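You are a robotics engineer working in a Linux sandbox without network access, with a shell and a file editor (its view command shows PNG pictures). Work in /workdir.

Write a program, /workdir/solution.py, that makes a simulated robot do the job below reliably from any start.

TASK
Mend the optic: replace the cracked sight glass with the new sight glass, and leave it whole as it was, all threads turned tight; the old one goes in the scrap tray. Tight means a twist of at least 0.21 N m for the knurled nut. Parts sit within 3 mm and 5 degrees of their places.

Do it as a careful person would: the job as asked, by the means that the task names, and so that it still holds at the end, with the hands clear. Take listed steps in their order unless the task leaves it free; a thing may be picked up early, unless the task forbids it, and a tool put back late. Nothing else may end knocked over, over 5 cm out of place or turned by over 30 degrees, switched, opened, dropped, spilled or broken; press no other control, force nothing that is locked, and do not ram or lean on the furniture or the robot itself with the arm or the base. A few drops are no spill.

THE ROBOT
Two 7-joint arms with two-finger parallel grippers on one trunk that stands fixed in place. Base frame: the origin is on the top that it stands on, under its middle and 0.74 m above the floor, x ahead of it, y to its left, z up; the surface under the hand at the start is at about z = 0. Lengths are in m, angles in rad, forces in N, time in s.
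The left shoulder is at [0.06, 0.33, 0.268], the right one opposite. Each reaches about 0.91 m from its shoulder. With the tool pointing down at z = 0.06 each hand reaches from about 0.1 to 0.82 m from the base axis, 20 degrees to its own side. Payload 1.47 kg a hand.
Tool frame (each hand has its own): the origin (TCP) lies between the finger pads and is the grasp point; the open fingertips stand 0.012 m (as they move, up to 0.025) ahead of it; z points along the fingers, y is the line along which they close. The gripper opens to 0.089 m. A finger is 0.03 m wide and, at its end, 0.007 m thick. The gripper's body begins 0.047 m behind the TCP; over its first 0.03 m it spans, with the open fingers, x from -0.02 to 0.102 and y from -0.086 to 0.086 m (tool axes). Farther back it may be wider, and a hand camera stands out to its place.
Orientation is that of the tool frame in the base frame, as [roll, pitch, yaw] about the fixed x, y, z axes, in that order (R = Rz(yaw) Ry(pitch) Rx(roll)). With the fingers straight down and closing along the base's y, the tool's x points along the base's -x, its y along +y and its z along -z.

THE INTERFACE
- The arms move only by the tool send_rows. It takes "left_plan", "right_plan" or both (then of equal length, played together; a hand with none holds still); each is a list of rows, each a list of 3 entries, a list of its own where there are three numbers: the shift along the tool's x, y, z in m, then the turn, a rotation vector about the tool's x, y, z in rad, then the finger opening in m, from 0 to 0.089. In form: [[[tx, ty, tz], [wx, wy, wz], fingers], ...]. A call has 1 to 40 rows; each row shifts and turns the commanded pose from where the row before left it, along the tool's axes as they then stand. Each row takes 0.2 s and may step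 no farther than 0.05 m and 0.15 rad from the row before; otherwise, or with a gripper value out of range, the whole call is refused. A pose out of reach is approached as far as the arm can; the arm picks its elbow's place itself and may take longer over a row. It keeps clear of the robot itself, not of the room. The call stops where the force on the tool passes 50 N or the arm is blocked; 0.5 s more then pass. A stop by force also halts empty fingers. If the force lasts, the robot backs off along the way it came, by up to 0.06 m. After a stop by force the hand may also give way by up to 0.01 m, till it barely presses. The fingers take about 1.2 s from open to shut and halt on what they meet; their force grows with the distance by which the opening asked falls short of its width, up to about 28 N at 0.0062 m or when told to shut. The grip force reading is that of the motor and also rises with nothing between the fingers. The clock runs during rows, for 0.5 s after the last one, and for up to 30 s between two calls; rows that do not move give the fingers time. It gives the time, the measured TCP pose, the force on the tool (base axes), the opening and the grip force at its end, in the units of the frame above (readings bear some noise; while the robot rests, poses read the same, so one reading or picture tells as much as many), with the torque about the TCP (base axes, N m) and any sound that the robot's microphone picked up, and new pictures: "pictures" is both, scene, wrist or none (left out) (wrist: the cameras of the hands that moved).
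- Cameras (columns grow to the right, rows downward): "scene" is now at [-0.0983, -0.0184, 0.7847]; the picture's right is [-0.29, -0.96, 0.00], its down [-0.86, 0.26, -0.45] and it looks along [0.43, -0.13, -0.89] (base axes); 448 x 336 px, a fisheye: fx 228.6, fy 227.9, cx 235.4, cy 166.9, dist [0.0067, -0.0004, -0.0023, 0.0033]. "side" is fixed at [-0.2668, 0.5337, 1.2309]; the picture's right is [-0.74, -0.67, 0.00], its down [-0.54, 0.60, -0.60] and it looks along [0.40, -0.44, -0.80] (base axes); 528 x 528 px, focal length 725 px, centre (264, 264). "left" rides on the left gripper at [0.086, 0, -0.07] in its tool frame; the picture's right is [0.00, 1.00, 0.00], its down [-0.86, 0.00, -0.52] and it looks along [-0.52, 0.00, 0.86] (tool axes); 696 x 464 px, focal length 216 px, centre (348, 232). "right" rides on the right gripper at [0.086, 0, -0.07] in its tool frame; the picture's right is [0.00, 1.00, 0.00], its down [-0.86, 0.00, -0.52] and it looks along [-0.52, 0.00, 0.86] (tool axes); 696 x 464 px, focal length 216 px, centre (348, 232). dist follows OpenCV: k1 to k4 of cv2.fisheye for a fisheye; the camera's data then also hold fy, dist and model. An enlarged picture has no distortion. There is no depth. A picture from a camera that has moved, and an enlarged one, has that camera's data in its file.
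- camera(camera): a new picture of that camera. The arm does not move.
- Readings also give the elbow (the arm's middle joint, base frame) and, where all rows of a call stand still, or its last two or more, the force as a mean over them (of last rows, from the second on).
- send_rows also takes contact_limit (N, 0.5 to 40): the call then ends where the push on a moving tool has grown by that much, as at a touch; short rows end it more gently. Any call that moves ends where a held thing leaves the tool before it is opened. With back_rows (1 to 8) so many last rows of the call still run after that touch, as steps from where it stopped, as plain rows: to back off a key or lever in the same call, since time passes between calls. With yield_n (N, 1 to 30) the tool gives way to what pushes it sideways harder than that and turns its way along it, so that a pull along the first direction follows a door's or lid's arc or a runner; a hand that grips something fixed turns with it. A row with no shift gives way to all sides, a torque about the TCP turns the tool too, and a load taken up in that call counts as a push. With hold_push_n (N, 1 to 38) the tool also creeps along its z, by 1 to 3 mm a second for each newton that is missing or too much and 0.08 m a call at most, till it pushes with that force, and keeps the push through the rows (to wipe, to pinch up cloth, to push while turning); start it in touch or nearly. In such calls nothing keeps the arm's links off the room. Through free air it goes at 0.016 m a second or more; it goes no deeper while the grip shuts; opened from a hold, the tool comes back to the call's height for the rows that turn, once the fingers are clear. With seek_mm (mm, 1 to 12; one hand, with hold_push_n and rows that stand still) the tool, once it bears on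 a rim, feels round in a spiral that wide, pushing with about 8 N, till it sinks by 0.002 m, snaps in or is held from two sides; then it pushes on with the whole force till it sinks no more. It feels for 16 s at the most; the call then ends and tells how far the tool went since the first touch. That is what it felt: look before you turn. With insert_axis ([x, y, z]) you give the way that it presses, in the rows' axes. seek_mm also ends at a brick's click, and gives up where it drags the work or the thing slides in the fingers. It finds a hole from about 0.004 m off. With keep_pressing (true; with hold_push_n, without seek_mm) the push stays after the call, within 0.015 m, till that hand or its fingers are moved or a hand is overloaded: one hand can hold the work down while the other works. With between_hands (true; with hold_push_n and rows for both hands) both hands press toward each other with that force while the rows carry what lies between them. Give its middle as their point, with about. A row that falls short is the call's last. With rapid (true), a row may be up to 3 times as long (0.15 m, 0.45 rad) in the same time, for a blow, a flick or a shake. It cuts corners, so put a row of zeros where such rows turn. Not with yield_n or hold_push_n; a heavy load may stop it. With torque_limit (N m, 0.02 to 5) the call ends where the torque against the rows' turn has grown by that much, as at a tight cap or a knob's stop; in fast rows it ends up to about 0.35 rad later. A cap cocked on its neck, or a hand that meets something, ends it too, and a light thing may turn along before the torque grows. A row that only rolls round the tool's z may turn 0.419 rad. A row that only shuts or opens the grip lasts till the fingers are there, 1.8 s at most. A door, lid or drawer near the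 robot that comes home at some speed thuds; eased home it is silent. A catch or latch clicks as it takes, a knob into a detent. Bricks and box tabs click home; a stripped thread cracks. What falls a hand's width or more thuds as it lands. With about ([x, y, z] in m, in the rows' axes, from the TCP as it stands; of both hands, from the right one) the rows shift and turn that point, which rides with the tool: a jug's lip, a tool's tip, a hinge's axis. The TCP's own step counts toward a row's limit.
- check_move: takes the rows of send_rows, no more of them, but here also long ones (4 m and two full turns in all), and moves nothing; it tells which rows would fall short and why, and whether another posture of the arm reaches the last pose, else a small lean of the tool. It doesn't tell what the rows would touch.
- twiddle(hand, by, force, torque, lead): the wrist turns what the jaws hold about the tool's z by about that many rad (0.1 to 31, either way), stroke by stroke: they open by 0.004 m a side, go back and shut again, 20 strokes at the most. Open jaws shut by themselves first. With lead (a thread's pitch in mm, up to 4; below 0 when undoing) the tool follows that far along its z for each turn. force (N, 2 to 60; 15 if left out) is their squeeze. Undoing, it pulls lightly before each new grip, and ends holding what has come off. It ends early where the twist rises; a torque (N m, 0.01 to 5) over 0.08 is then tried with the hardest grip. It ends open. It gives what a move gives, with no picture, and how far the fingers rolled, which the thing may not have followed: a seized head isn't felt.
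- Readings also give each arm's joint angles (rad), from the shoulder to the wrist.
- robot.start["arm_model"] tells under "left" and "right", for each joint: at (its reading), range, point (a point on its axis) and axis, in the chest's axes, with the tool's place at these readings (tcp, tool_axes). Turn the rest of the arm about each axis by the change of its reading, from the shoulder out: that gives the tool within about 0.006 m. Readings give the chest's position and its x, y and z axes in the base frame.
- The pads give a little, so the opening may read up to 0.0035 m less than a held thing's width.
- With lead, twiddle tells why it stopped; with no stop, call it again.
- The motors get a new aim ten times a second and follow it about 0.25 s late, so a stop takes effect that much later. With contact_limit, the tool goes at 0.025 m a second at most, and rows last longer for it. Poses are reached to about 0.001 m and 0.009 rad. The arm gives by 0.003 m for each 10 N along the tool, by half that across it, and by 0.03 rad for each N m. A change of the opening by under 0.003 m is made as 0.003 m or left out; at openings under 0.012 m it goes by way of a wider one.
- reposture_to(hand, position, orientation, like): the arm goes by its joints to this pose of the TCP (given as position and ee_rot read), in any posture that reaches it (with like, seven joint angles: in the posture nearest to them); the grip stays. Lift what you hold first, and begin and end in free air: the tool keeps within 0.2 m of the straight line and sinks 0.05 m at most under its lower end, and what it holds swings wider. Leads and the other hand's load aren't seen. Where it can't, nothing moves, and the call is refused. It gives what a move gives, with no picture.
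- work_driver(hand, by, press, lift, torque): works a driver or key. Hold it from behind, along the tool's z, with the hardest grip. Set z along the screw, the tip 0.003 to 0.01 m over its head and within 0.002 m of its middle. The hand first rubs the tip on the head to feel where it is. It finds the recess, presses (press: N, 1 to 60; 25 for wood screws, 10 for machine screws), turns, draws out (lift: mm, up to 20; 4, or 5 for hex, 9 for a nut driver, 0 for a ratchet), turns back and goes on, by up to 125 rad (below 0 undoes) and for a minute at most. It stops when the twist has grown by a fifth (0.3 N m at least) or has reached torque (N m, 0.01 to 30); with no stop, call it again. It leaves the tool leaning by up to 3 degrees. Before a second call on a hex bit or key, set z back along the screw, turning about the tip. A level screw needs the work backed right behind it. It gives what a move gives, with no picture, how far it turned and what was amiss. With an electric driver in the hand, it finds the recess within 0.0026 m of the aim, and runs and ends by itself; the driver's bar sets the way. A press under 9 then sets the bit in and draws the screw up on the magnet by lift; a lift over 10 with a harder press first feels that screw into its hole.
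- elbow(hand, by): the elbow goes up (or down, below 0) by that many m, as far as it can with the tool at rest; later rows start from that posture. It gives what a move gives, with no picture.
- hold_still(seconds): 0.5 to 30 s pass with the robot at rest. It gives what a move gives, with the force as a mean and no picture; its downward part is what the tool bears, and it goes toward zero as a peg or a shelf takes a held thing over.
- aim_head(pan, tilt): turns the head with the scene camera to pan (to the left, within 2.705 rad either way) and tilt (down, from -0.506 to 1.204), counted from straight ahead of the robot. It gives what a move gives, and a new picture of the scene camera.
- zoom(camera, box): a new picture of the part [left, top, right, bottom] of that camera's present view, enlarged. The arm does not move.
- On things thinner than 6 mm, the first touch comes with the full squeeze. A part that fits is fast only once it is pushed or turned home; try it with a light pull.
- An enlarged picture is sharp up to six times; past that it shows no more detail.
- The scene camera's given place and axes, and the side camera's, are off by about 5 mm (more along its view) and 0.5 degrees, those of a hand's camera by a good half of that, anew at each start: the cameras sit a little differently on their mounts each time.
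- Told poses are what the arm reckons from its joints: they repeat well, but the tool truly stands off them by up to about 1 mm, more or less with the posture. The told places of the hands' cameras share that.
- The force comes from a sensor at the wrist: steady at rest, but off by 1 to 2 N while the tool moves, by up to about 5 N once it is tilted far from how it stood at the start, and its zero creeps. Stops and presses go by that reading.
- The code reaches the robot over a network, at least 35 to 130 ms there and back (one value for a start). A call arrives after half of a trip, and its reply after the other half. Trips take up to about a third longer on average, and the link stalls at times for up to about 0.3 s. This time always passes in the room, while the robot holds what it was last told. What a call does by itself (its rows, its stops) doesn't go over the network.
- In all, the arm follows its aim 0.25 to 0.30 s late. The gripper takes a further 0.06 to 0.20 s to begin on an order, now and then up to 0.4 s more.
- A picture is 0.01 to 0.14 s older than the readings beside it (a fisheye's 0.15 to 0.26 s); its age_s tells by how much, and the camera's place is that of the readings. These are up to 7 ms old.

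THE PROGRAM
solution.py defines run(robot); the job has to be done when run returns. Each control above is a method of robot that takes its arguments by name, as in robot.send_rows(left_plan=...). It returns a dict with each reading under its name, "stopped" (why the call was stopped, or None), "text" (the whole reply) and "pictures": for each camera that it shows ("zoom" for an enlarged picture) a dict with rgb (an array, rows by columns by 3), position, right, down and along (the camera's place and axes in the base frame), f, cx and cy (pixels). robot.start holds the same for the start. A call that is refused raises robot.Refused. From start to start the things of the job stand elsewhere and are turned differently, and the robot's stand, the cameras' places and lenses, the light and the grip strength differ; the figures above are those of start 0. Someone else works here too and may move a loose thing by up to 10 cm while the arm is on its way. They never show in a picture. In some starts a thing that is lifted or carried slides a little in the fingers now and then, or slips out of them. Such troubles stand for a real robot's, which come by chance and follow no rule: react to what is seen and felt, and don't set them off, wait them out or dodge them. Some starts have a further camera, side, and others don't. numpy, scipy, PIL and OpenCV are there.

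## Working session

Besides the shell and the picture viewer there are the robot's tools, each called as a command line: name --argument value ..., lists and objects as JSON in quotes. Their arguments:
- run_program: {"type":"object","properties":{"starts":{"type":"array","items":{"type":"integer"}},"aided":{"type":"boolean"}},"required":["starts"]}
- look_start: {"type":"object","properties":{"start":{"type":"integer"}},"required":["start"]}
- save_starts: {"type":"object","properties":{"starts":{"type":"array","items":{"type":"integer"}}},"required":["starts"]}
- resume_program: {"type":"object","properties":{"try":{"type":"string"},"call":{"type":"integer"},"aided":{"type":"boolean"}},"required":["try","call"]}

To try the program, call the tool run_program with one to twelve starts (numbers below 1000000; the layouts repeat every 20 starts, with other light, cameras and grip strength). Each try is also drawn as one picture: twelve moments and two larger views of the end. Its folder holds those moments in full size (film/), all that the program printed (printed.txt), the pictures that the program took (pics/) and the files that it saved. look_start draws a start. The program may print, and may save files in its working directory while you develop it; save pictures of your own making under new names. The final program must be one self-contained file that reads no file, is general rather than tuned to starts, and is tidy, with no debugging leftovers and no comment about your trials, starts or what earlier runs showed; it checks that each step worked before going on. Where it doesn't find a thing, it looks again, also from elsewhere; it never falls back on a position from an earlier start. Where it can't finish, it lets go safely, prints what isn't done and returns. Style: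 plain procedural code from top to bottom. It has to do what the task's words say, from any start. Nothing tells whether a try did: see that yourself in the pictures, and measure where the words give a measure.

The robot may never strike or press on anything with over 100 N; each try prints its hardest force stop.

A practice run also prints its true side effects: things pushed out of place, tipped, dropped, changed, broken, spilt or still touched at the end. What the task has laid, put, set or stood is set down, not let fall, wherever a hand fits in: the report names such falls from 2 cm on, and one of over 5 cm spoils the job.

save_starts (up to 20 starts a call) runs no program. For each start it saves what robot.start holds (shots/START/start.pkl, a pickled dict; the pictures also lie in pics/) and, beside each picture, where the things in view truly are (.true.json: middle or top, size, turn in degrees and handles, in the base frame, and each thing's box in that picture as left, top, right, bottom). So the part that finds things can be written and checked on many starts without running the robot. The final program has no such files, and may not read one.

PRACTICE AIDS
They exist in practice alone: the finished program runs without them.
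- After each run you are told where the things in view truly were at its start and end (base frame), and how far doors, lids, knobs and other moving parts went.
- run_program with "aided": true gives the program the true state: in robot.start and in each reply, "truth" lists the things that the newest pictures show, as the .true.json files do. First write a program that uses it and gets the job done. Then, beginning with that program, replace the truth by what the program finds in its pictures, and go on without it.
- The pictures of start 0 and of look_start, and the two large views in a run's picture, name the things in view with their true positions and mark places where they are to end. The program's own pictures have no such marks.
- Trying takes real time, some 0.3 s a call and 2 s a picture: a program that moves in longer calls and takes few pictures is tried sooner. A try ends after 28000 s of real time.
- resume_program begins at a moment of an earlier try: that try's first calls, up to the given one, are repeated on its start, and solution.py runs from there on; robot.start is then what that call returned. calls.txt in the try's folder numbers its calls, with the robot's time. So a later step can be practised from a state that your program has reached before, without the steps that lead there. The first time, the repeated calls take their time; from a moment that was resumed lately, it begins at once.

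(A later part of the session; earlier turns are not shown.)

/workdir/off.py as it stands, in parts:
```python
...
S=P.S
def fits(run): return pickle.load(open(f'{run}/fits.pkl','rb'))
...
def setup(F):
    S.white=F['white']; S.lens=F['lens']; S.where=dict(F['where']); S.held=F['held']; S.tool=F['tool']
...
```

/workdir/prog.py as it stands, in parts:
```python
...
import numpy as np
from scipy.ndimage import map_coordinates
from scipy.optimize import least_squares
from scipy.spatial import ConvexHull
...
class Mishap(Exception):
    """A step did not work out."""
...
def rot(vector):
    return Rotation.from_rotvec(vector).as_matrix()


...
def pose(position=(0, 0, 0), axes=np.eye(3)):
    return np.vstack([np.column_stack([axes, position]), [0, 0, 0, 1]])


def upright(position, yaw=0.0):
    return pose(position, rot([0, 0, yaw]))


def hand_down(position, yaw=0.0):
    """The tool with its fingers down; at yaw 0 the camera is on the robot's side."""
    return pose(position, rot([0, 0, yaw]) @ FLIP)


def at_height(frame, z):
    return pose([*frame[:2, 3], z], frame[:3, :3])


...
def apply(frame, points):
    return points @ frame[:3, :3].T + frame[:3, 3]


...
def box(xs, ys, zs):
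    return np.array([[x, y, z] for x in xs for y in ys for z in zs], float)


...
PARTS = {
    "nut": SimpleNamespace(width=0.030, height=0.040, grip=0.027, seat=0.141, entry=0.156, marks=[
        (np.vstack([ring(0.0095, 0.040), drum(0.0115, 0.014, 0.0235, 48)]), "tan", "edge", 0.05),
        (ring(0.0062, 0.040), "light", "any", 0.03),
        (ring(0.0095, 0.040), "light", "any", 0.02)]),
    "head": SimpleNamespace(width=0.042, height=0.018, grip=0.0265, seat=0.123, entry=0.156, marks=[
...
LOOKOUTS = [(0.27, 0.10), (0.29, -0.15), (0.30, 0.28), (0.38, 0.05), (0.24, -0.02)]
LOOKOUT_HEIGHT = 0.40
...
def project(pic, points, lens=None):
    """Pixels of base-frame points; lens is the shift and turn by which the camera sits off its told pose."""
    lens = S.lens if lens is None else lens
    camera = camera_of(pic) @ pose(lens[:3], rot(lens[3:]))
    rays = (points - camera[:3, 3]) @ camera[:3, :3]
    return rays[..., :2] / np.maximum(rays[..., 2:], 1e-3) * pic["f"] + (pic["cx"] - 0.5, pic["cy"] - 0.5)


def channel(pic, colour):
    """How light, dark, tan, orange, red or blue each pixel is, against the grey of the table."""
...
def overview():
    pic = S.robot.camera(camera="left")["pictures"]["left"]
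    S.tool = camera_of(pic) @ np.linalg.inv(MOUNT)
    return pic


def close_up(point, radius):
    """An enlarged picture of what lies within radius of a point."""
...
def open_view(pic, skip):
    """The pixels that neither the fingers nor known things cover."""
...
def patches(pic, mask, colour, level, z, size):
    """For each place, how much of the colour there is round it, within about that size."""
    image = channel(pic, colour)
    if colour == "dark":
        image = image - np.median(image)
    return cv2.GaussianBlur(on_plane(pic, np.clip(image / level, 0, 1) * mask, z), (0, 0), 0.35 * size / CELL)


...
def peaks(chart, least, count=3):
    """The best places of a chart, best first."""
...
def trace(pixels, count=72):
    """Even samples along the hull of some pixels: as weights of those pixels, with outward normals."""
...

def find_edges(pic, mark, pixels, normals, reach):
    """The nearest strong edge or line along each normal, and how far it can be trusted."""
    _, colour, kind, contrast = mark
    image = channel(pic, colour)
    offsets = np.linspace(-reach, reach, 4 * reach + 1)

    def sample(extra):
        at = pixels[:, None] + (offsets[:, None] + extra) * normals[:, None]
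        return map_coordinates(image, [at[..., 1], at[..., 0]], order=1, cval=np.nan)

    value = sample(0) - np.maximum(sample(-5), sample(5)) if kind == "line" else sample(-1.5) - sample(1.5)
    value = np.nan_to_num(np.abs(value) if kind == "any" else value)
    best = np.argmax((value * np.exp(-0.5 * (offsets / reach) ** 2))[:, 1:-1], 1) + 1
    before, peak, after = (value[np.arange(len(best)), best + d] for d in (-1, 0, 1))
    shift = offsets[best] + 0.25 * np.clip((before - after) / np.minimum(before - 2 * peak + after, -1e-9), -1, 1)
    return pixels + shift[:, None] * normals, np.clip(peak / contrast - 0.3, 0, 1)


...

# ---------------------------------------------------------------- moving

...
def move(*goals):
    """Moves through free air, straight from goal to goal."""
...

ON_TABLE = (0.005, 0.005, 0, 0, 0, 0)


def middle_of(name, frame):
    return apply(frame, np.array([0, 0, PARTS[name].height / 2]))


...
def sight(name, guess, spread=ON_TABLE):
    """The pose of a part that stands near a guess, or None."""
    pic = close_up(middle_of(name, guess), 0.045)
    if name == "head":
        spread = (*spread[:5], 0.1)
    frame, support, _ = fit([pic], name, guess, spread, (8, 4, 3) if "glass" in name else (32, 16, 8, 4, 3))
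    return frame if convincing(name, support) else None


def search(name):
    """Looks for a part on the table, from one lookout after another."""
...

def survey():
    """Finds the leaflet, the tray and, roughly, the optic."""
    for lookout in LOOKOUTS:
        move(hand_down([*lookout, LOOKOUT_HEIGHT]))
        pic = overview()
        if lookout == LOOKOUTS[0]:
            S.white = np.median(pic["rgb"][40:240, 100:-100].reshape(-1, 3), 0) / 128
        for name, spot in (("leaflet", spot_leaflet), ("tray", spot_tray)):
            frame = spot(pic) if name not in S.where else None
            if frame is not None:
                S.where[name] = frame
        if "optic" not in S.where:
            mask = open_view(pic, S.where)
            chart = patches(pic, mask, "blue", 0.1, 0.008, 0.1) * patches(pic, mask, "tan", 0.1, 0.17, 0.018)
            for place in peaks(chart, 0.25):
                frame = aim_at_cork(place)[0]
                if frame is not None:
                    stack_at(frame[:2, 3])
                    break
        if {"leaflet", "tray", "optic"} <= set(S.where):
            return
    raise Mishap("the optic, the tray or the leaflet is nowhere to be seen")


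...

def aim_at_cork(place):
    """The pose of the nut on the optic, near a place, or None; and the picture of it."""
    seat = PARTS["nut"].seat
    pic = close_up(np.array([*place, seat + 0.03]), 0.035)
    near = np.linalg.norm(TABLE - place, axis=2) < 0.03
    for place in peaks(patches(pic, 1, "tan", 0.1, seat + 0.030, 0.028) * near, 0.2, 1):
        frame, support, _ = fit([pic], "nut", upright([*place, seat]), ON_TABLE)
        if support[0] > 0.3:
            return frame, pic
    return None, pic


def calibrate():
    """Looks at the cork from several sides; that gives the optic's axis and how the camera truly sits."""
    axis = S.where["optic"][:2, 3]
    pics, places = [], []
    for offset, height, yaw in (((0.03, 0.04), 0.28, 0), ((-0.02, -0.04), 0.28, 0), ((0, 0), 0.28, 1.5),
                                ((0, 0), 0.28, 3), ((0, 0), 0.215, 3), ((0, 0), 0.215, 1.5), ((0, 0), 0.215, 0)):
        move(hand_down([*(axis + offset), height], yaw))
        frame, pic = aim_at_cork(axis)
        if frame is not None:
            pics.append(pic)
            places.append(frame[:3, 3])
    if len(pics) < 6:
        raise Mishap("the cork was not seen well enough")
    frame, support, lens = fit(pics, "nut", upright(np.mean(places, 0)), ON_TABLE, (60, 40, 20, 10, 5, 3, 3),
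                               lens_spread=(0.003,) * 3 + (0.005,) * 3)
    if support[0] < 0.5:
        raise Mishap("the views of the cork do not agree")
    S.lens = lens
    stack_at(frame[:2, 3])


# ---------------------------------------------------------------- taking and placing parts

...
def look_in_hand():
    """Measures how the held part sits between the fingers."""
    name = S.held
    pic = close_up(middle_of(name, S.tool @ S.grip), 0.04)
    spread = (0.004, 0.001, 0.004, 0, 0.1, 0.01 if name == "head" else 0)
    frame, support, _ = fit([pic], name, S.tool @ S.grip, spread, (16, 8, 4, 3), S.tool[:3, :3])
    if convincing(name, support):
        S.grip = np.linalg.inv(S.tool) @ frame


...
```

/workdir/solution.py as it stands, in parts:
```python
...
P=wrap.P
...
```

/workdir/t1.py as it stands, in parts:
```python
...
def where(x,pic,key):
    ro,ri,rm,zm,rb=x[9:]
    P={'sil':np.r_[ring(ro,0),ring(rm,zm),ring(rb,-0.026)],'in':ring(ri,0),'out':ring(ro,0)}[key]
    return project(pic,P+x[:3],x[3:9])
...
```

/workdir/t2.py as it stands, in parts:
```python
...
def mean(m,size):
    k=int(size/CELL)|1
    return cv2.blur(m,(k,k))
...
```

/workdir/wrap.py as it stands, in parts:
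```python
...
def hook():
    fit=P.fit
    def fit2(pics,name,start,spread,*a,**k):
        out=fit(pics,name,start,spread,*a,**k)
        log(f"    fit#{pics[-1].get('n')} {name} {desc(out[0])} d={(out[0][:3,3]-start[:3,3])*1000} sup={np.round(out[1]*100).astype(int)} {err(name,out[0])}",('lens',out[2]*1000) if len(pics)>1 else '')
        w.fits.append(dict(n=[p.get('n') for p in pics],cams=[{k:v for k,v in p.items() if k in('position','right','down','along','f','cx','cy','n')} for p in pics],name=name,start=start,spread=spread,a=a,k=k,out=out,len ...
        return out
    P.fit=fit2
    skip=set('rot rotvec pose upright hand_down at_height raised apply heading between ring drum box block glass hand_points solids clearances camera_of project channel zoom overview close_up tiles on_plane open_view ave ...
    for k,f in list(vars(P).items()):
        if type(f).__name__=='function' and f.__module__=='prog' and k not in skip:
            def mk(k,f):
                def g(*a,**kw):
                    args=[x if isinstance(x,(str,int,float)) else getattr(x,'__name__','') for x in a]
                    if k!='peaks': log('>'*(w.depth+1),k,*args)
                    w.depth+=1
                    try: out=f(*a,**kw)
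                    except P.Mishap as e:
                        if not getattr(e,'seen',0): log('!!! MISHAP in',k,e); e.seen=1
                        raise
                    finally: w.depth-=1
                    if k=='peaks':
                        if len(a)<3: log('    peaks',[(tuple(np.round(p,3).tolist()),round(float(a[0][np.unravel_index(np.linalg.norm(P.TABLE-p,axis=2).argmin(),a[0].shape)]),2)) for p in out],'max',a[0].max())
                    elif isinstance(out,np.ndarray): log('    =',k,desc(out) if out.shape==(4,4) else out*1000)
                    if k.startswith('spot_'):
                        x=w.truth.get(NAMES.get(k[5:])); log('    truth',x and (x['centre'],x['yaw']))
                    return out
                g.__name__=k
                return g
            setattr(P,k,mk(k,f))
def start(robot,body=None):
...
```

View /workdir/v/a.png

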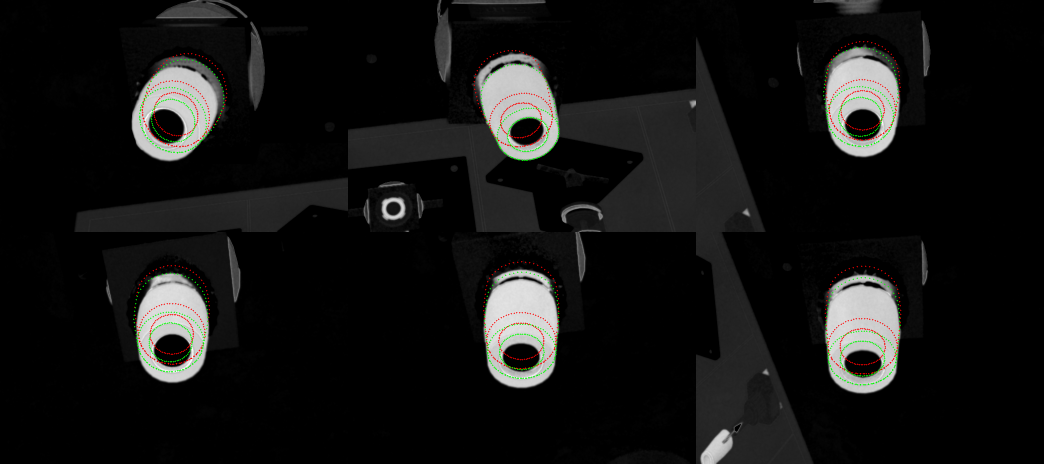

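```bash
cd /workdir; python3 - <<'E'
s=open('prog.py').read()
a=s.index('def find_edges(');b=s.index('# ---------------------------------------------------------------- moving')
s=s[:a]+'''def strength(pic, mark, pixels, normals):
    """How strongly a mark's edge or line shows at these pixels; 1 is plain to see."""
    _, colour, kind, contrast = mark

    def sample(offset):
        at = (pixels + offset * normals).astype(np.float32)
        return cv2.remap(channel(pic, colour), at, None, cv2.INTER_LINEAR, borderValue=np.nan)

    value = sample(0) - np.maximum(sample(-5), sample(5)) if kind == "line" else sample(-1.5) - sample(1.5)
    return np.nan_to_num(np.abs(value) if kind == "any" else value) / contrast


def best_shift(pic, outlines, reach):
    """The shift in pixels, up to reach, at which all outlines together match the picture best."""
    steps = np.arange(-(reach // 2), reach // 2 + 1) * 2
    shifts = box(steps, steps, [0])[:, :2]
    score = sum(np.tanh(strength(pic, mark, pixels + shifts[:, None], normals) / 2).mean(1)
                for mark, _, pixels, normals in outlines)
    return shifts[score.argmax()]


def nearest_edges(pic, mark, pixels, normals, reach):
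    """The nearest strong edge along each normal, and how far it can be trusted."""
    offsets = np.linspace(-reach, reach, 4 * reach + 1)
    value = strength(pic, mark, pixels[:, None] + offsets[:, None] * normals[:, None], normals[:, None])
    best = np.argmax((value * np.exp(-0.5 * (offsets / reach) ** 2))[:, 1:-1], 1) + 1
    before, peak, after = (value[np.arange(len(best)), best + d] for d in (-1, 0, 1))
    shift = offsets[best] + 0.25 * np.clip((before - after) / np.minimum(before - 2 * peak + after, -1e-9), -1, 1)
    return pixels + shift[:, None] * normals, np.clip(peak - 0.3, 0, 1)


def fit(pics, name, start, spread, slack, axes=np.eye(3), lens_spread=(0,) * 6):
    """Fits a part's marks to pictures, from a start that is off by up to slack.

    spread tells how far the part may shift and turn along the axes. Gives the part's pose, the share
    of each mark that the pictures bear out, and the camera's correction.
    """
    spread = np.r_[spread, lens_spread]
    free = spread > 0
    middle = middle_of(name, start)

    def unpack(x):
        change = np.zeros(12)
        change[free] = x * spread[free]
        turn = rot(axes @ change[3:6])
        return pose(middle + axes @ change[:3] - turn @ middle, turn) @ start, S.lens + change[6:]

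    def outlines_in(pic, frame, lens):
        for mark in PARTS[name].marks:
            mix, normals = trace(project(pic, apply(frame, mark[0]), lens))
            yield mark, mix @ mark[0], project(pic, apply(frame, mix @ mark[0]), lens), normals

    def misses(x):
        frame, lens = unpack(x)
        return np.array([np.sum((project(pic, apply(frame, points), lens) - edges) * normals, 1)
                         for pic, points, normals, edges, _ in matches])

    def cost(x):
        scaled = misses(x) / max(0.7, reach / 5)
        soft = scaled if reach == 10 else np.sign(scaled) * np.sqrt(np.log1p(scaled ** 2))
        return np.r_[(trust * soft).ravel(), x]

    x = np.zeros(free.sum())
    for reach in (10, 8, 5, 3, 3):
        matches = []
        for pic in pics:
            outlines, shift = list(outlines_in(pic, *unpack(x))), 0
            if reach == 10:
                shift = best_shift(pic, outlines, min(160, int(slack * pic["f"] / np.linalg.norm(middle - pic["position"]))))
            matches += [(pic, points, normals, *nearest_edges(pic, mark, pixels + shift, normals, reach))
                        for mark, points, pixels, normals in outlines]
        trust = np.array([match[4] for match in matches])
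        x = least_squares(cost, x, max_nfev=12).x
    support = np.mean((np.abs(misses(x)) < 2) & (trust > 0.4), 1).reshape(len(pics), -1).mean(0)
    frame, lens = unpack(x)
    return frame, support, lens


'''+s[b:]
s=s.replace('from scipy.ndimage import map_coordinates\n','')
s=s.replace('''(8, 4, 3) if "glass" in name else (32, 16, 8, 4, 3))''','0.012)')
s=s.replace('''spread, (16, 8, 4, 3), S.tool[:3, :3])''','spread, 0.008, S.tool[:3, :3])')
a=s.index('def aim_at_cork(');b=s.index('def calibrate(')
s=s[:a]+'''def aim_at_cork(place):
    """The pose of the nut on the optic, near a place, or None; and the picture of it."""
    guess = upright([*place, PARTS["nut"].seat])
    pic = close_up(middle_of("nut", guess), 0.045)
    frame, support, _ = fit([pic], "nut", guess, ON_TABLE, 0.02)
    return frame if support.mean() > 0.5 else None, pic


'''+s[b:]
s=s.replace('''ON_TABLE, (60, 40, 20, 10, 5, 3, 3),
''','''ON_TABLE, 0.012,
''')
open('prog.py','w').write(s)
E
cat > t3.py <<'E'
from off import *
import time
for run in sorted(glob.glob('runs/012_*')):
    out=[];pics=[];t0=time.time()
    FF=fits(run); A=np.array(FF[0]['truth']['centre'][:2])
    for F in FF[-7:]:
        setup(F); p=pic(run,F['cams'][0]); pics.append(p)
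        fr,su,_=P.fit([p],'nut',P.upright([*(A+[0.006,-0.005]),0.141]),P.ON_TABLE,0.02)
        out.append(f"{np.linalg.norm(A-fr[:2,3])*1000:.1f}/{su.mean()*100:.0f}")
    t1=time.time()
    fr,su,lens=P.fit(pics,'nut',P.upright([*(A+[0.002,-0.001]),0.141]),P.ON_TABLE,0.012,lens_spread=(0.003,) * 3 + (0.005,) * 3)
    print(run[-7:],len(FF),*out,(fr[:2,3]-A)*1000,su*100,lens*1000,round(t1-t0,1),round(time.time()-t1,1))
E
python3 t3.py; grep -h -m1 peaks runs/012_*/log.txt;  cut -c1-220 runs/012_start42/log.txt | sed -n 8,30p
```

```text
start40 8 1.9/96 2.0/92 1.6/82 1.0/79 0.1/84 0.8/86 1.2/76 [-0.4 -0. ] [ 92.7  91.1  82.3] [ 0.9  0.7  2.6 -2.  -5.6  6.2] 0.8 0.5
start41 8 1.9/99 2.1/88 1.8/83 0.6/79 0.6/78 1.6/95 1.8/90 [-0.9  0.3] [ 94.8  91.3  75.8] [-0.7 -0.2  0.7 -4.3 -0.3  1.3] 0.8 0.5
start42 14 2.5/63 3.8/85 3.7/61 2.3/50 3.8/46 5.4/48 5.7/44 [-1.2 -1.1] [ 89.7  91.1  79. ] [ 0.   3.2 -3.7  4.5 -5.   0.2] 0.8 0.5
start43 11 0.3/87 2.0/82 1.2/81 0.9/55 2.8/47 2.5/54 1.7/52 [ 0.2 -0.2] [ 95.   94.8  79. ] [ 0.2  1.4 -3.9  2.3  2.1  3.6] 0.8 0.4
start44 12 4.9/94 3.7/85 3.7/86 2.9/77 1.3/41 2.7/89 4.0/94 [ 0.8  0.4] [ 91.1  89.9  69. ] [-0.4 -2.4 -3.2  2.1 -1.  10.8] 0.8 0.5
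start45 9 0.4/74 2.2/59 1.5/62 1.7/58 1.3/36 2.6/51 2.0/48 [-1.2 -0.5] [ 91.5  93.7  72.4] [-0.1 -0.7 -4.9 -5.8 -1.8  6.6] 0.8 0.4
start48 8 2.6/98 3.9/84 3.5/88 2.7/76 3.0/50 3.6/63 3.7/63 [ 0.1 -0.4] [ 95.8  90.7  76.2] [ 1.8  0.9 -1.8 -6.6  1.   5.3] 0.8 0.4
start53 8 3.1/48 2.2/43 1.0/31 17.1/23 1.9/33 2.0/35 2.1/31 [-0.6 -0.1] [ 89.7  87.9  74. ] [  0.7  -0.4 -11.8   2.6  -0.9  -2.5] 0.8 0.5
start56 8 1.3/96 0.9/88 1.9/86 2.1/65 1.6/44 1.0/53 0.5/53 [-0.2  0.8] [ 81.5  83.9  72.4] [ 1.1 -1.8 -4.5 -6.9 -0.7 -1.4] 0.8 0.5
start57 9 5.9/50 4.6/43 5.7/46 5.6/47 7.6/39 8.0/44 7.2/38 [ 0.1  0.5] [ 92.3  91.7  77.6] [-4.4  3.9 -5.9  1.6  1.   1.8] 0.8 0.5
start58 8 0.9/96 1.2/85 1.6/88 1.7/80 2.2/68 1.8/91 1.1/93 [-0.5  0.3] [ 93.3  92.1  75.2] [-0.6 -1.2  0.1 -1.   0.5 -1.8] 0.7 0.4
start59 8 4.2/72 1.4/74 3.0/64 2.4/62 2.1/52 2.2/49 2.8/51 [ 0.1 -0.5] [ 92.9  96.2  77.8] [ 2.8  0.6  5.9 -1.1 -4.9  2.4] 0.8 0.5
    peaks [((0.306, 0.068), 0.61)] max 0.6070302
    peaks [((0.254, 0.121), 0.5)] max 0.5017583
    peaks [((0.252, 0.211), 0.62), ((0.421, 0.057), 0.5), ((0.421, 0.082), 0.28)] max 0.61851394
    peaks [((0.301, 0.211), 0.64)] max 0.6417143
    peaks [((0.304, 0.214), 0.64), ((0.319, 0.234), 0.25)] max 0.64271015
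    peaks [((0.366, -0.069), 0.45), ((0.207, 0.119), 0.43), ((0.359, -0.045), 0.32)] max 0.4453819
    peaks [((0.252, 0.163), 0.5)] max 0.5012252
    peaks [((0.259, 0.07), 0.51)] max 0.51060104
    peaks [((0.305, 0.169), 0.61)] max 0.61444706
    peaks [((0.3, 0.216), 0.65)] max 0.64589673
    peaks [((0.208, 0.17), 0.47)] max 0.4701692
    peaks [((0.204, 0.067), 0.38), ((0.399, -0.175), 0.33), ((0.388, -0.152), 0.3)] max 0.3847711
> survey
  #5 t=15 send4  p=[ 269.8  100.6  399.5] yaw=0.00 lean=[ 0.1  0.1] F=[0.2, -0.2, -0.2] Tz=0.0 w=88.7 g=0.2  
>> spot_leaflet 
    = spot_leaflet at=[ 349.  204.    0.] yaw=6.0 lean=[ 0.  0.]
    truth ([0.447, 0.214, 0.133], -84.0)
>> spot_tray 
    = spot_tray at=[155. -59.   0.] yaw=-53.1 lean=[ 0. -0.]
    truth ([0.156, -0.059, 0.015], -53.0)
    peaks [((0.252, 0.211), 0.62), ((0.421, 0.057), 0.5), ((0.421, 0.082), 0.28)] max 0.61851394
    fit#7 nut at=[ 247.9  204.1  141. ] yaw=0.0 lean=[ 0.  0.] d=[-1.1 -5.9  0. ] sup=[ 10  35  46] err=[ -7.1 -15.9  -0. ] (tilt 0 yaw -90.0) 
    fit#8 nut at=[ 419.5   76.9  141. ] yaw=0.0 lean=[ 0.  0.] d=[ 5.5  7.9  0. ] sup=[ 17   0  49] err=[ 164.5 -143.1   -0. ] (tilt 0 yaw -90.0) 
    fit#9 nut at=[ 419.4   76.9  141. ] yaw=0.0 lean=[ 0.  0.] d=[ 5.4  7.9  0. ] sup=[ 15   0  49] err=[ 164.4 -143.1   -0. ] (tilt 0 yaw -90.0) 
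  #10 t=21 send9  p=[ 288.6 -149.9  400.6] yaw=0.00 lean=[ 0.1  0.1] F=[0.0, 0.0, -0.5] Tz=0.0 w=88.7 g=0.1  
    peaks [((0.252, 0.202), 0.86), ((0.255, 0.227), 0.74), ((0.432, 0.059), 0.36)] max 0.85990226
    fit#12 nut at=[ 251.2  203.5  141. ] yaw=0.0 lean=[ 0.  0.] d=[ 0.2  3.5  0. ] sup=[ 21  15   4] err=[ -3.8 -16.5  -0. ] (tilt 0 yaw -90.0) 
    fit#13 nut at=[ 251.3  203.5  141. ] yaw=0.0 lean=[ 0.  0.] d=[ 0.3  3.5  0. ] sup=[ 19  17   4] err=[ -3.7 -16.5  -0. ] (tilt 0 yaw -90.0) 
    fit#14 nut at=[ 422.3   28.   141. ] yaw=0.0 lean=[ 0.  0.] d=[ 5.3 -6.   0. ] sup=[ 10   0  50] err=[ 167.3 -192.    -0. ] (tilt 0 yaw -90.0) 
  #15 t=25 send14  p=[ 303.5  281.6  399. ] yaw=-0.00 lean=[-0.  -0.1] F=[0.2, -0.1, -0.1] Tz=0.0 w=88.7 g=0.0  
    peaks [((0.256, 0.221), 0.47), ((0.423, 0.087), 0.27), ((0.435, 0.065), 0.25)] max 0.47005472
    fit#17 nut at=[ 253.5  220.7  141. ] yaw=0.0 lean=[ 0.  0.] d=[ 1.5 -2.3  0. ] sup=[ 100  100  100] err=[-1.5  0.7 -0. ] (tilt 0 yaw -90.0) 
> calibrate
  #18 t=27 send5  p=[ 283.2  261.1  280.2] yaw=-0.00 lean=[-0.1  0. ] F=[0.1, 0.1, -0.2] Tz=-0.01 w=88.7 g=0.1  
    fit#19 nut at=[ 252.6  220.8  141. ] yaw=0.0 lean=[ 0.  0.] d=[ 3.6 -2.2  0. ] sup=[ 61  58  68] err=[-2.4  0.8 -0. ] (tilt 0 yaw -90.0) 
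```

```bash
cd /workdir; python3 - <<'E'
s=open('prog.py').read()
a=s.index('def survey(');b=s.index('# ---------------------------------------------------------------- taking and placing')
s=s[:a]+'''def spot_optic(pic):
    """The optic is the cork over a blue plate."""
    mask = open_view(pic, [])
    chart = patches(pic, mask, "blue", 0.1, 0.008, 0.1) * patches(pic, mask, "tan", 0.1, 0.168, 0.025)
    for place in peaks(chart, 0.15):
        guess = upright([*place, PARTS["nut"].seat])
        frame, support, _ = fit([close_up(middle_of("nut", guess), 0.045)], "nut", guess, ANY_HEIGHT, 0.02)
        if support.min() > 0.4:
            return upright([*place, 0])
    return None


def survey():
    """Finds the leaflet, the tray and, roughly, the optic."""
    for lookout in LOOKOUTS:
        move(hand_down([*lookout, LOOKOUT_HEIGHT]))
        pic = overview()
        if lookout == LOOKOUTS[0]:
            S.white = np.median(pic["rgb"][40:240, 100:-100].reshape(-1, 3), 0) / 128
        for name, spot in (("leaflet", spot_leaflet), ("tray", spot_tray), ("optic", spot_optic)):
            frame = spot(pic) if name not in S.where else None
            if frame is not None:
                S.where[name] = frame
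        if {"leaflet", "tray", "optic"} <= set(S.where):
            return
    raise Mishap("the optic, the tray or the leaflet is nowhere to be seen")


def calibrate():
    """Looks at the cork from several sides; that gives the optic's axis and how the camera truly sits."""
    nut = at_height(S.where["optic"], PARTS["nut"].seat)
    pics = []
    for offset, height, yaw in (((0.03, 0.04), 0.28, 0), ((-0.02, -0.04), 0.28, 0), ((0, 0), 0.28, 1.5),
                                ((0, 0), 0.28, 3), ((0, 0), 0.215, 3), ((0, 0), 0.215, 1.5), ((0, 0), 0.215, 0)):
        move(hand_down([*(nut[:2, 3] + offset), height], yaw))
        pics.append(close_up(middle_of("nut", nut), 0.04))
    for slack in (0.018, 0.012, 0.006):
        nut, support, S.lens = fit(pics, "nut", nut, ON_TABLE, slack, lens_spread=(0.004,) * 3 + (0.006,) * 3)
    if support.mean() < 0.6:
        raise Mishap("the views of the cork do not agree")
    S.where["optic"] = at_height(nut, 0)
    for name in ("nut", "head", "seal", "old glass"):
        S.where[name] = at_height(nut, PARTS[name].seat)


'''+s[b:]
s=s.replace('''ON_TABLE = (0.005, 0.005, 0, 0, 0, 0)
''','''ON_TABLE = (0.005, 0.005, 0, 0, 0, 0)
ANY_HEIGHT = (0.005, 0.005, 0.005, 0, 0, 0)
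''')
open('prog.py','w').write(s)
s=open('wrap.py').read()
s=s.replace("aim_at_cork cross","strength best_shift nearest_edges camera_of cross")
open('wrap.py','w').write(s)
E
cat > solution.py <<'E'
import sys; sys.path.insert(0,'/workdir')
import wrap
def run(robot): wrap.start(robot)
E
```

```text
(no output)
```

run_program --starts '[40,53]' --aided true

```text
start 40: the program ran to its end; ended at 354 s after 217 calls; force stops 0; side effects: optic seal is still touched; picture: runs/013_start40/film.png
truly, at the start (base frame, m): new sight glass middle [0.255, -0.089, 0.019], turned 91.0 degrees; top seal middle [0.305, 0.07, 0.116], turned -90.0 degrees; optic head middle [0.305, 0.07, 0.132], turned -90.0 degrees; knurled nut middle [0.305, 0.07, 0.16], turned -90.0 degrees; cork middle [0.305, 0.07, 0.168], turned -90.0 degrees; cracked sight glass middle [0.305, 0.07, 0.095], turned -90.0 degrees; optic scrap top [0.28, -0.231, 0.004], turned 153.0 degrees; leaflet middle [0.484, 0.187, 0.133], turned -83.0 degrees; scrap tray middle [0.28, -0.231, 0.015], turned 153.0 degrees
truly, at the end (base frame, m): new sight glass middle [0.305, 0.069, 0.095], turned 64.0 degrees; top seal middle [0.305, 0.07, 0.121], turned -106.0 degrees; optic head middle [0.253, 0.199, 0.009], turned -90.0 degrees; knurled nut middle [0.181, 0.07, 0.019], turned -166.0 degrees; cork middle [0.181, 0.07, 0.027], turned -166.0 degrees; cracked sight glass middle [0.284, -0.233, 0.023], turned -97.0 degrees; optic scrap top [0.28, -0.231, 0.004], turned 153.0 degrees; leaflet middle [0.484, 0.187, 0.133], turned -83.0 degrees; scrap tray middle [0.28, -0.231, 0.015], turned 153.0 degrees
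EXC Mishap('the seal does not go down to its seat')
calls 217 t 353.6

start 53: the program ran to its end; ended at 123 s after 88 calls; force stops 0; side effects: optic nut is still touched; picture: runs/013_start53/film.png
truly, at the start (base frame, m): new sight glass middle [0.188, 0.162, 0.019], turned -131.0 degrees; top seal middle [0.255, 0.07, 0.116], turned -90.0 degrees; optic head middle [0.255, 0.07, 0.132], turned -90.0 degrees; knurled nut middle [0.255, 0.07, 0.16], turned -90.0 degrees; cork middle [0.255, 0.07, 0.168], turned -90.0 degrees; cracked sight glass middle [0.255, 0.07, 0.095], turned -90.0 degrees; optic scrap top [0.235, -0.177, 0.004], turned -130.0 degrees; leaflet middle [0.527, 0.184, 0.133], turned -78.0 degrees; scrap tray middle [0.235, -0.177, 0.015], turned -130.0 degrees
truly, at the end (base frame, m): new sight glass middle [0.188, 0.162, 0.019], turned -131.0 degrees; top seal middle [0.255, 0.07, 0.116], turned -90.0 degrees; optic head middle [0.255, 0.07, 0.132], turned -90.0 degrees; knurled nut middle [0.255, 0.07, 0.166], turned 172.0 degrees; cork middle [0.255, 0.07, 0.174], turned 172.0 degrees; cracked sight glass middle [0.255, 0.07, 0.095], turned -90.0 degrees; optic scrap top [0.235, -0.177, 0.004], turned -130.0 degrees; scrap tray middle [0.235, -0.177, 0.015], turned -130.0 degrees; leaflet middle [0.527, 0.184, 0.133], turned -78.0 degrees
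EXC Mishap('the nut does not come free')
calls 88 t 123.0
```

```bash
cd /workdir; cat > lg.sh <<'E'
#!/bin/bash
# lg.sh run from to : compact log between call numbers
awk -v a=$2 -v b=$3 '{ if (match($0,/#[0-9]+/)) n=substr($0,RSTART+1,RLENGTH-1)+0; if (n>=a && n<=b) print }' runs/$1/log.txt | sed -E 's/ +/ /g; s/\[ /[/g; s/ \]/]/g; s/contact_limit/cl/; s/torque_limit/tl/; s/\(tilt 0 yaw [-0-9.]+\)//; s/lean=\[-?0\.[0-9]? -?0\.[0-9]?\] //; s/ g=0\.[0-9]//' | cut -c1-${4:-190}
E
chmod +x lg.sh; ./lg.sh 013_start53 26 88 | grep -v "^>" | tail -48
```

```text
 #62 t=82 send1 p=[254. 70.5 173.] yaw=-0.38 F=[0.9, 1.4, 0.9] Tz=0.02 w=29.6 g=28.2 
 #63 t=86 send13 p=[254.9 70.6 173.5] yaw=4.71 F=[2.7, 1.9, 0.5] Tz=-0.03 w=29.1 g=28.1 
 #64 t=87 send1 p=[254.4 69.8 174.9] yaw=4.70 F=[0.2, 0.1, 0.4] Tz=0.0 w=42.4 
 #65 t=90 send13 p=[254.4 70.3 174.4] yaw=-0.39 F=[0.4, -0.5, 0.3] Tz=0.01 w=42.4 
 #66 t=91 send1 p=[254.2 70.7 174.6] yaw=-0.39 F=[0.3, 0.1, 0.3] Tz=0.0 w=42.4 
 fit#67 nut at=[255.3 69.3 143.9] yaw=0.0 d=[0.3 -0.4 -0.1] sup=[99 96 93] err=[0.3 -0.7 -0.1]  
 #68 t=92 send2 p=[254.3 70.6 174.7] yaw=-0.39 F=[0.2, 0.0, 0.4] Tz=0.0 w=42.4 
 #69 t=94 send1 p=[254.9 70.1 174.7] yaw=-0.39 F=[0.6, 0.6, 0.5] Tz=-0.01 w=29.6 g=27.8 
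 #70 t=97 send13 p=[255. 69.9 175.4] yaw=4.71 F=[2.6, 1.9, 1.4] Tz=-0.03 w=29.6 g=28.4 
 #71 t=98 send1 p=[254.2 69.8 175.] yaw=4.70 F=[0.1, 0.3, 0.5] Tz=0.0 w=41.6 
 #72 t=101 send13 p=[254.6 69.9 175.5] yaw=-0.39 F=[0.2, 0.1, 0.4] Tz=-0.01 w=41.6 
 #73 t=102 send1 p=[254.4 70. 175.3] yaw=-0.39 F=[0.1, 0.1, 0.5] Tz=-0.01 w=41.6 
 fit#74 nut at=[255.3 69.6 144.8] yaw=0.0 d=[0. 0.3 0.1] sup=[99 96 92] err=[0.3 -0.4 -0.2]  
 #75 t=103 send2 p=[254.3 70.3 175.2] yaw=-0.38 F=[-0.1, -0.1, 0.4] Tz=0.0 w=41.6 
 #76 t=104 send1 p=[254.4 70.6 175.5] yaw=-0.38 F=[0.4, 1.2, 0.7] Tz=-0.01 w=30.1 g=27.8 
 #77 t=108 send13 p=[254.9 70.8 176.] yaw=4.70 F=[2.9, 2.5, 1.0] Tz=-0.02 w=30.1 g=27.9 
 #78 t=109 send3 p=[254.9 70.8 176.] yaw=4.70 F=[4.6, 0.7, -3.3] Tz=-0.02 w=30.1 g=27.7 
 #79 t=110 send1 p=[254.9 70.8 176.] yaw=4.70 F=[2.9, 2.7, 1.0] Tz=-0.01 w=30.1 g=28.3 
 #80 t=111 send1 p=[254.1 69.9 176.] yaw=4.70 F=[0.1, 0.1, 0.3] Tz=0.0 w=41.9 
 #81 t=114 send13 p=[254.1 70.4 175.8] yaw=-0.39 F=[0.1, -0.2, -0.2] Tz=-0.02 w=41.9 
 #82 t=115 send1 p=[254.3 70.3 176.] yaw=-0.39 F=[0.1, -0.1, 0.1] Tz=-0.01 w=41.9 
 fit#83 nut at=[255. 69.5 145.4] yaw=0.0 d=[-0.3 -0.1 -0.2] sup=[99 97 92] err=[-0. -0.5 -0.6]  
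 #84 t=116 send2 p=[253.8 70.4 176.3] yaw=-0.39 F=[0.1, -0.2, 0.4] Tz=-0.01 w=41.9 
 #85 t=117 send1 p=[253.8 70.3 176.3] yaw=-0.39 F=[0.2, -0.3, 0.5] Tz=0.0 w=29.6 g=27.5 
 #86 t=121 send13 p=[255. 71.1 177.2] yaw=4.71 F=[3.5, 2.6, 1.3] Tz=-0.02 w=29.6 g=27.7 
 #87 t=122 send3 p=[254.9 71.1 177.1] yaw=4.71 F=[5.6, 1.2, 0.0] Tz=0.03 w=29.6 g=28.0 
 #88 t=123 send5 {'cl': 15} p=[254.9 71.2 177.5] yaw=4.71 F=[3.5, 0.7, 0.5] Tz=0.04 w=29.6 g=28.2 STOP stopped in row 3 (left hand): the force on the tool changed by as much as was asked; th
!!! MISHAP in lift_off the nut does not come free
Traceback (most recent call last):
 File "/workdir/wrap.py", line 87, in start
 try: (body or P.run)(r)
 ~~~~~~~~~~~~~~~^^^
 File "/workdir/prog.py", line 837, in run
 unscrew_nut()
 ~~~~~~~~~~~^^
 File "/workdir/wrap.py", line 70, in g
 try: out=f(*a,**kw)
 ~^^^^^^^^^
 File "/workdir/prog.py", line 805, in unscrew_nut
 return lift_off()
 File "/workdir/wrap.py", line 70, in g
 try: out=f(*a,**kw)
 ~^^^^^^^^^
 File "/workdir/prog.py", line 641, in lift_off
 raise Mishap(f"the {S.held} does not come free")
prog.Mishap: the nut does not come free

END 88 123.0 cpu 5.893882797
```

```bash
cd /workdir; wc -l prog.py; python3 - <<'E'
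from off import *
import re
for run in sorted(glob.glob('runs/012_*')):
    L=open(run+'/log.txt').read()
    out=[]
    for F in fits(run)[-7:]:
        n=F['n'][0]-1
        m=re.search(rf"#{n} t=.*? p=\[(.*?)\] yaw=(\S+)",L)
        if not m: continue
        p=np.array(m[1].split(),float)
        out.append(F['tool'][:3,:3].T@(F['tool'][:3,3]*1000-p))
    print(run,np.mean(out,0),np.std(out,0),F['cams'][0]['f'])
for F in fits('runs/013_start53'):
    if 40<F['n'][0]<80: print(F['n'],F['tool'][:3,3]*1000)
E
./lg.sh 013_start53 8 50 | grep -v "^>" | tail -32
```

```text
854 prog.py
runs/012_start40 [ 0.3  0.4 -0.1] [ 0.6  0.4  0.3] 937.4
runs/012_start41 [ 0.3  0.2 -0.1] [ 0.6  0.3  0.2] 943.3
runs/012_start42 [ 0.5 -0.   0. ] [ 0.3  0.5  0.2] 943.6
runs/012_start43 [ 0.4  0.  -0.1] [ 0.3  0.3  0.1] 940.9
runs/012_start44 [ 0.  -0.1 -0.1] [ 0.6  0.4  0.2] 943.9
runs/012_start45 [ 0.5  0.1 -0.1] [ 0.3  0.3  0.1] 940.0
runs/012_start48 [ 0.5 -0.2 -0.1] [ 0.3  0.5  0.1] 942.1
runs/012_start53 [-1.6  0.3  3.3] [ 0.5  0.4  0.2] 955.3
runs/012_start56 [ 0.1  0.1 -0. ] [ 0.3  0.4  0.1] 940.9
runs/012_start57 [ 0.  -0.1  0.1] [ 0.5  0.5  0.1] 942.7
runs/012_start58 [ 0.3  0.3  0. ] [ 0.5  0.3  0.2] 940.0
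runs/012_start59 [ 0.5 -0.   0. ] [ 0.2  0.3  0.1] 944.5
[46] [ 254.9   70.5  169.2]
[53] [ 255.1   69.2  168.8]
[60] [ 254.9   69.5  171. ]
[67] [ 255.2   69.7  171.4]
[74] [ 255.6   69.3  172.2]
 #18 t=26 send12 p=[258.1 71.7 218.1] yaw=1.50 F=[0.4, 0.3, 0.2] Tz=0.01 w=88.8 
 #20 t=29 send12 p=[256.5 70.7 218.4] yaw=-0.00 F=[0.1, 0.1, 0.3] Tz=0.0 w=88.8 
 fit#21 nut at=[254.3 69.9 141.] yaw=0.0 d=[-1.7 -2.1 0.] sup=[95 93 77] err=[-0.7 -0.1 -0.]  ('lens', array([0. , -0.6, -12. , 1.5, 3.1, -2.3]))
 fit#21 nut at=[254.3 69.9 141.] yaw=0.0 d=[0. 0. 0.] sup=[95 93 77] err=[-0.7 -0.1 -0.]  ('lens', array([-0. , -0.6, -12. , 1.5, 3.1, -2.3]))
 fit#21 nut at=[254.3 69.9 141.] yaw=0.0 d=[-0. -0. 0.] sup=[95 93 77] err=[-0.7 -0.1 -0.]  ('lens', array([-0. , -0.6, -12. , 1.5, 3.1, -2.3]))
 #22 t=32 send9 p=[268.9 99.7 403.8] yaw=-0.00 F=[-0.2, 0.1, 0.1] Tz=0.0 w=88.8 
 peaks [((0.188, 0.157), 0.52), ((0.349, 0.476), 0.49), ((0.294, 0.483), 0.46)] max 0.5191512
 fit#27 new glass at=[186.8 162.4 0.] yaw=0.0 d=[-1.2 5.4 0.] sup=[12 0 82 67] err=[-1.2 0.4 0.]  
 #28 t=36 send1 p=[268.8 99.5 403.7] yaw=-0.00 F=[-0.1, 0.1, 0.1] Tz=0.01 w=49.9 
 = best_of at=[254.3 69.9 168.] yaw=0.0 lean=[0. 0.]
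 = grasp_for at=[254.3 69.9 168.] yaw=0.0 lean=[0. 0.]
 #30 t=38 send9 p=[253.9 70.4 217.8] yaw=-0.00 F=[0.1, 0.3, 0.5] Tz=0.01 w=49.9 
 fit#31 nut at=[254.3 70.1 141.] yaw=0.0 d=[-0. 0.1 0.] sup=[96 81 82] err=[-0.7 0.1 -0.]  
 #32 t=39 send2 p=[253.1 69.8 221.] yaw=-0.00 F=[0.0, -0.1, 0.2] Tz=0.01 w=49.9 
 #33 t=42 send14 {'cl': 5} p=[253.5 70. 167.7] yaw=-0.00 F=[0.5, -0.1, 0.0] Tz=0.02 w=49.9 
 fit#34 nut at=[252.9 70. 141.] yaw=0.0 d=[-1.4 -0.1 0.] sup=[94 99 86] err=[-2.1 -0. -0.]  
 #35 t=44 send2 p=[252.5 70.7 172.1] yaw=-0.00 F=[0.5, 0.1, 0.2] Tz=0.0 w=49.9 
 #36 t=45 send1 p=[251.8 69.7 172.] yaw=-0.00 F=[0.5, 0.2, 0.0] Tz=0.0 w=41.9 
 #37 t=46 send2 p=[252.6 69.6 172.] yaw=-0.77 F=[0.1, 0.2, 0.2] Tz=0.01 w=41.9 
 #38 t=47 send1 p=[252.7 69.8 172.] yaw=-0.77 F=[0.2, 0.1, 0.2] Tz=0.0 w=41.9 
 fit#39 nut at=[254.9 69.3 140.8] yaw=0.0 d=[2. -0.6 -0.2] sup=[97 94 92] err=[-0.1 -0.7 -0.2]  
 #40 t=48 send2 p=[253.9 71.4 170.9] yaw=-0.77 F=[0.3, 0.0, 0.1] Tz=0.0 w=41.9 
 #41 t=49 send1 p=[253.9 71.4 170.9] yaw=-0.77 F=[0.4, 0.0, 0.4] Tz=0.0 w=29.1 g=28.4 
 #42 t=52 send14 p=[254.9 71.6 171.8] yaw=4.71 F=[3.3, -0.5, 0.1] Tz=-0.02 w=29.1 g=28.0 
 #43 t=54 send1 p=[254. 70.9 172.8] yaw=4.70 F=[0.1, 0.1, 0.3] Tz=0.01 w=42.4 
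 #44 t=57 send13 p=[253.5 71.2 172.5] yaw=-0.39 F=[0.1, -0.4, 0.7] Tz=0.0 w=42.4 
 #45 t=58 send1 p=[253.9 71.1 172.9] yaw=-0.38 F=[0.4, -0.4, 0.5] Tz=0.0 w=42.4 
 fit#46 nut at=[254.9 69.4 141.] yaw=0.0 d=[0. 0.1 -0.6] sup=[97 94 90] err=[-0.1 -0.6 -1.]  
 #47 t=59 send2 p=[254. 70. 171.5] yaw=-0.38 F=[0.2, -0.1, 0.3] Tz=0.0 w=42.4 
 #48 t=60 send1 p=[254.1 70.3 171.5] yaw=-0.38 F=[0.7, 1.3, 0.8] Tz=0.0 w=30.1 g=28.0 
 #49 t=63 send13 p=[254.9 70.8 172.3] yaw=4.71 F=[3.6, 4.0, 1.8] Tz=-0.02 w=30.1 g=27.6 
 #50 t=65 send1 p=[254.9 70.8 172.2] yaw=4.72 F=[0.4, -0.1, 0.1] Tz=0.0 w=41.9 
```

```bash
cd /workdir; grep -c "^def " prog.py; grep "^def " prog.py | sort | uniq -d; ./lg.sh 013_start40 90 217 170 | grep -v -E "^>>|= best_of|= grasp_for|= best_goal" | grep -E "fit|STOP|^>|!!!|free_spot|seek" | sed -E 's/STOP stopped.*/STOP/' | head -70
```

```text
86
 fit#92 nut at=[305.4 70.1 146.3] yaw=0.0 d=[0.4 0.1 -0.1] sup=[89 97 94] err=[0.4 0.1 -0.7]  
> put_aside
 = free_spot [180. 70.]
 fit#101 nut at=[179.2 70.2 36.8] yaw=91.4 d=[0.1 0.4 -2.6] sup=[72 94 93] err=[-0.7 0.2 0.8]  
 #104 t=160 send7 {'cl': 3} p=[180.8 69.4 30.7] yaw=-0.00 F=[0.0, -0.5, 0.6] Tz=0.01 w=28.9 g=28.1 STOP
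> reach_for head
 fit#110 head at=[304.4 70.1 123.] yaw=0.2 d=[-0.2 0.1 0.] sup=[67 83 72] err=[-0.6 0.1 0.]  
 fit#113 head at=[304.2 70.3 123.] yaw=-0.1 d=[-0.2 0.2 0.] sup=[53 81 71] err=[-0.8 0.3 0.]  
> close_on head
> lift_off
> put_aside
 = free_spot [250. 200.]
 fit#120 head at=[248.1 200.3 35.8] yaw=0.0 lean=[1.7 0.] d=[-0.6 -0.7 -4.3] sup=[28 79 99] err=[-1.6 0.3 0.8] (tilt 1 yaw -90.0) 
 #123 t=186 send7 {'cl': 3} p=[252.1 199.2 32.] yaw=-0.00 lean=[1.4 -0.2] F=[-0.4, -0.4, 1.1] Tz=0.02 w=42.2 g=28.0 STOP
> pick seal
 fit#129 seal at=[304.4 69.9 109.] yaw=0.0 d=[-0.2 -0.1 0.] sup=[99 96 60] err=[-0.6 -0.1 0.]  
 fit#132 seal at=[304.4 70.1 109.] yaw=0.0 d=[0. 0.2 0.] sup=[93 89 26] err=[-0.6 0.1 0.]  
> put_aside
 = free_spot [360. -70.]
 fit#139 seal at=[359.4 -70.5 41.7] yaw=0.0 d=[0.4 -0.2 0.7] sup=[99 90 100] err=[-0.5 -0.4 0.7]  
 #142 t=212 send7 {'cl': 3} p=[361.1 -70.9 25.1] yaw=0.00 F=[0.0, -0.5, 1.1] Tz=0.02 w=48.6 g=27.6 STOP
> pick old glass
 fit#148 old glass at=[304.3 70.4 76.] yaw=0.0 d=[-0.3 0.5 0.] sup=[33 26 81 86] err=[-0.7 0.4 0.]  
 fit#151 old glass at=[304.2 70.6 76.] yaw=0.0 d=[-0.1 0.2 0.] sup=[43 47 88 83] err=[-0.8 0.6 0.]  
> put_in_tray
 fit#159 old glass at=[283.4 -232.5 45.9] yaw=0.1 d=[0.3 -0.8 1.4] sup=[53 53 89 92] err=[-1.6 0.5 0.9]  
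 #162 t=244 send7 {'cl': 3} p=[284.2 -233. 40.5] yaw=-0.00 F=[0.0, -0.5, 0.9] Tz=0.02 w=40.3 g=28.1 STOP
> pick new glass
 fit#168 new glass at=[254.3 -89.3 0.] yaw=0.0 d=[-0. 1.1 0.] sup=[76 46 92 92] err=[-0.7 -0.3 0.]  
 fit#171 new glass at=[254.2 -89.2 0.] yaw=0.0 d=[-0.2 0. 0.] sup=[61 36 88 88] err=[-0.8 -0.2 0.]  
> put_back
 fit#177 new glass at=[303.4 69.7 168.3] yaw=-21.9 d=[0. -0.7 0.7] sup=[74 51 83 71] err=[-0.6 0.6 1.3]  
 fit#179 new glass at=[304.1 70.3 94.9] yaw=-22.3 d=[-0.1 0. 0.2] sup=[64 47 86 81] err=[-1.8 0.2 0.9]  
 fit#181 new glass at=[305.3 69.6 95.] yaw=-22.3 d=[0.1 -0. -0.1] sup=[57 47 85 82] err=[-1.7 0.6 1.]  
 fit#183 new glass at=[304.2 69.7 94.8] yaw=-22.3 d=[-0. 0. 0.1] sup=[57 44 83 83] err=[-1.8 -0.3 0.8]  
 fit#185 new glass at=[304.2 69.7 94.7] yaw=-22.3 d=[0. -0. 0.] sup=[61 47 83 83] err=[-1.7 -0.3 0.7]  
 #186 t=271 send11 {'cl': 5} p=[306.6 69.4 117.6] yaw=-0.00 F=[-0.4, 0.5, 1.2] Tz=0.01 w=40.3 g=28.3 STOP
 #187 t=279 send2 {'hold_push_n': 5, 'seek_mm': 3} p=[305.1 69.4 112.7] yaw=-0.01 F=[0.6, 0.6, 1.7] Tz=0.01 w=40.3 g=28.3 STOP
 fit#189 new glass at=[303.4 70. 76.9] yaw=-22.6 d=[-0.5 0.5 0.9] sup=[50 39 85 81] err=[-1.6 0.9 0.9]  
> pick seal
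 fit#194 seal at=[360.7 -70.5 0.] yaw=-0.0 d=[-0.1 0.3 0.] sup=[100 82 100] err=[-0.3 -0.5 -0.]  
 fit#197 seal at=[360.7 -70.1 0.] yaw=-0.0 d=[0. 0.4 0.] sup=[99 86 100] err=[-0.3 -0.1 -0.]  
> put_back
 fit#203 seal at=[306.9 69.5 165.2] yaw=0.0 lean=[-1. -0.1] d=[2.8 -0.2 -1.4] sup=[65 88 100] err=[1.8 0.5 -1.8]  
 fit#205 seal at=[305.4 71. 152.6] yaw=0.0 d=[0.1 0. -0.1] sup=[69 88 100] err=[1.4 1. -1.4] (tilt 1 yaw -99.0) 
 fit#207 seal at=[303.7 69. 151.5] yaw=0.0 d=[-0.1 -0. 0.1] sup=[68 89 100] err=[1.7 0. -1.5] (tilt 1 yaw -99.0) 
 fit#209 seal at=[304.9 69.7 152.7] yaw=0.0 d=[-0.1 -0. 0.1] sup=[71 90 100] err=[0.9 0.7 -1.3] (tilt 1 yaw -99.0) 
 fit#211 seal at=[305.5 70.6 151.6] yaw=0.0 d=[0.1 -0. -0.] sup=[71 88 100] err=[1.5 0.6 -1.4] (tilt 1 yaw -99.0) 
 #212 t=307 send23 {'cl': 5} p=[305.2 69.8 162.7] yaw=-0.00 F=[1.5, -0.3, -0.7] Tz=0.01 w=46.4 g=25.9 STOP
 #213 t=316 send2 {'hold_push_n': 5, 'seek_mm': 3} p=[305.9 69.8 140.1] yaw=-0.00 lean=[-1.3 0.7] F=[-0.2, 0.2, 1.5] Tz=0.01 w=46.4 g=26.0 STOP
 #214 t=317 send4 {'cl': 5} p=[306.1 69.5 140.] yaw=-0.00 lean=[-1.3 0.7] F=[-0.5, 0.8, 1.4] Tz=0.02 w=46.4 g=26.1 STOP
 #215 t=335 send2 {'hold_push_n': 5, 'seek_mm': 3} p=[305.9 70.1 139.2] yaw=-0.04 lean=[-1.2 -0.5] F=[0.9, -0.3, 6.1] Tz=0.03 w=46.4 g=25.7 ['the left tool went since the
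 #216 t=336 send3 {'cl': 5} p=[305.6 70. 139.3] yaw=-0.04 lean=[-1.1 -0.3] F=[0.7, -1.8, 1.1] Tz=0.01 w=46.4 g=25.7 STOP
 #217 t=354 send2 {'hold_push_n': 5, 'seek_mm': 3} p=[305.7 69.1 139.5] yaw=-0.10 lean=[-1.3 0.1] F=[1.1, 1.3, 5.3] Tz=0.05 w=46.4 g=26.0 ['the left tool went since the f
!!! MISHAP in lower_onto_optic the seal does not go down to its seat
```

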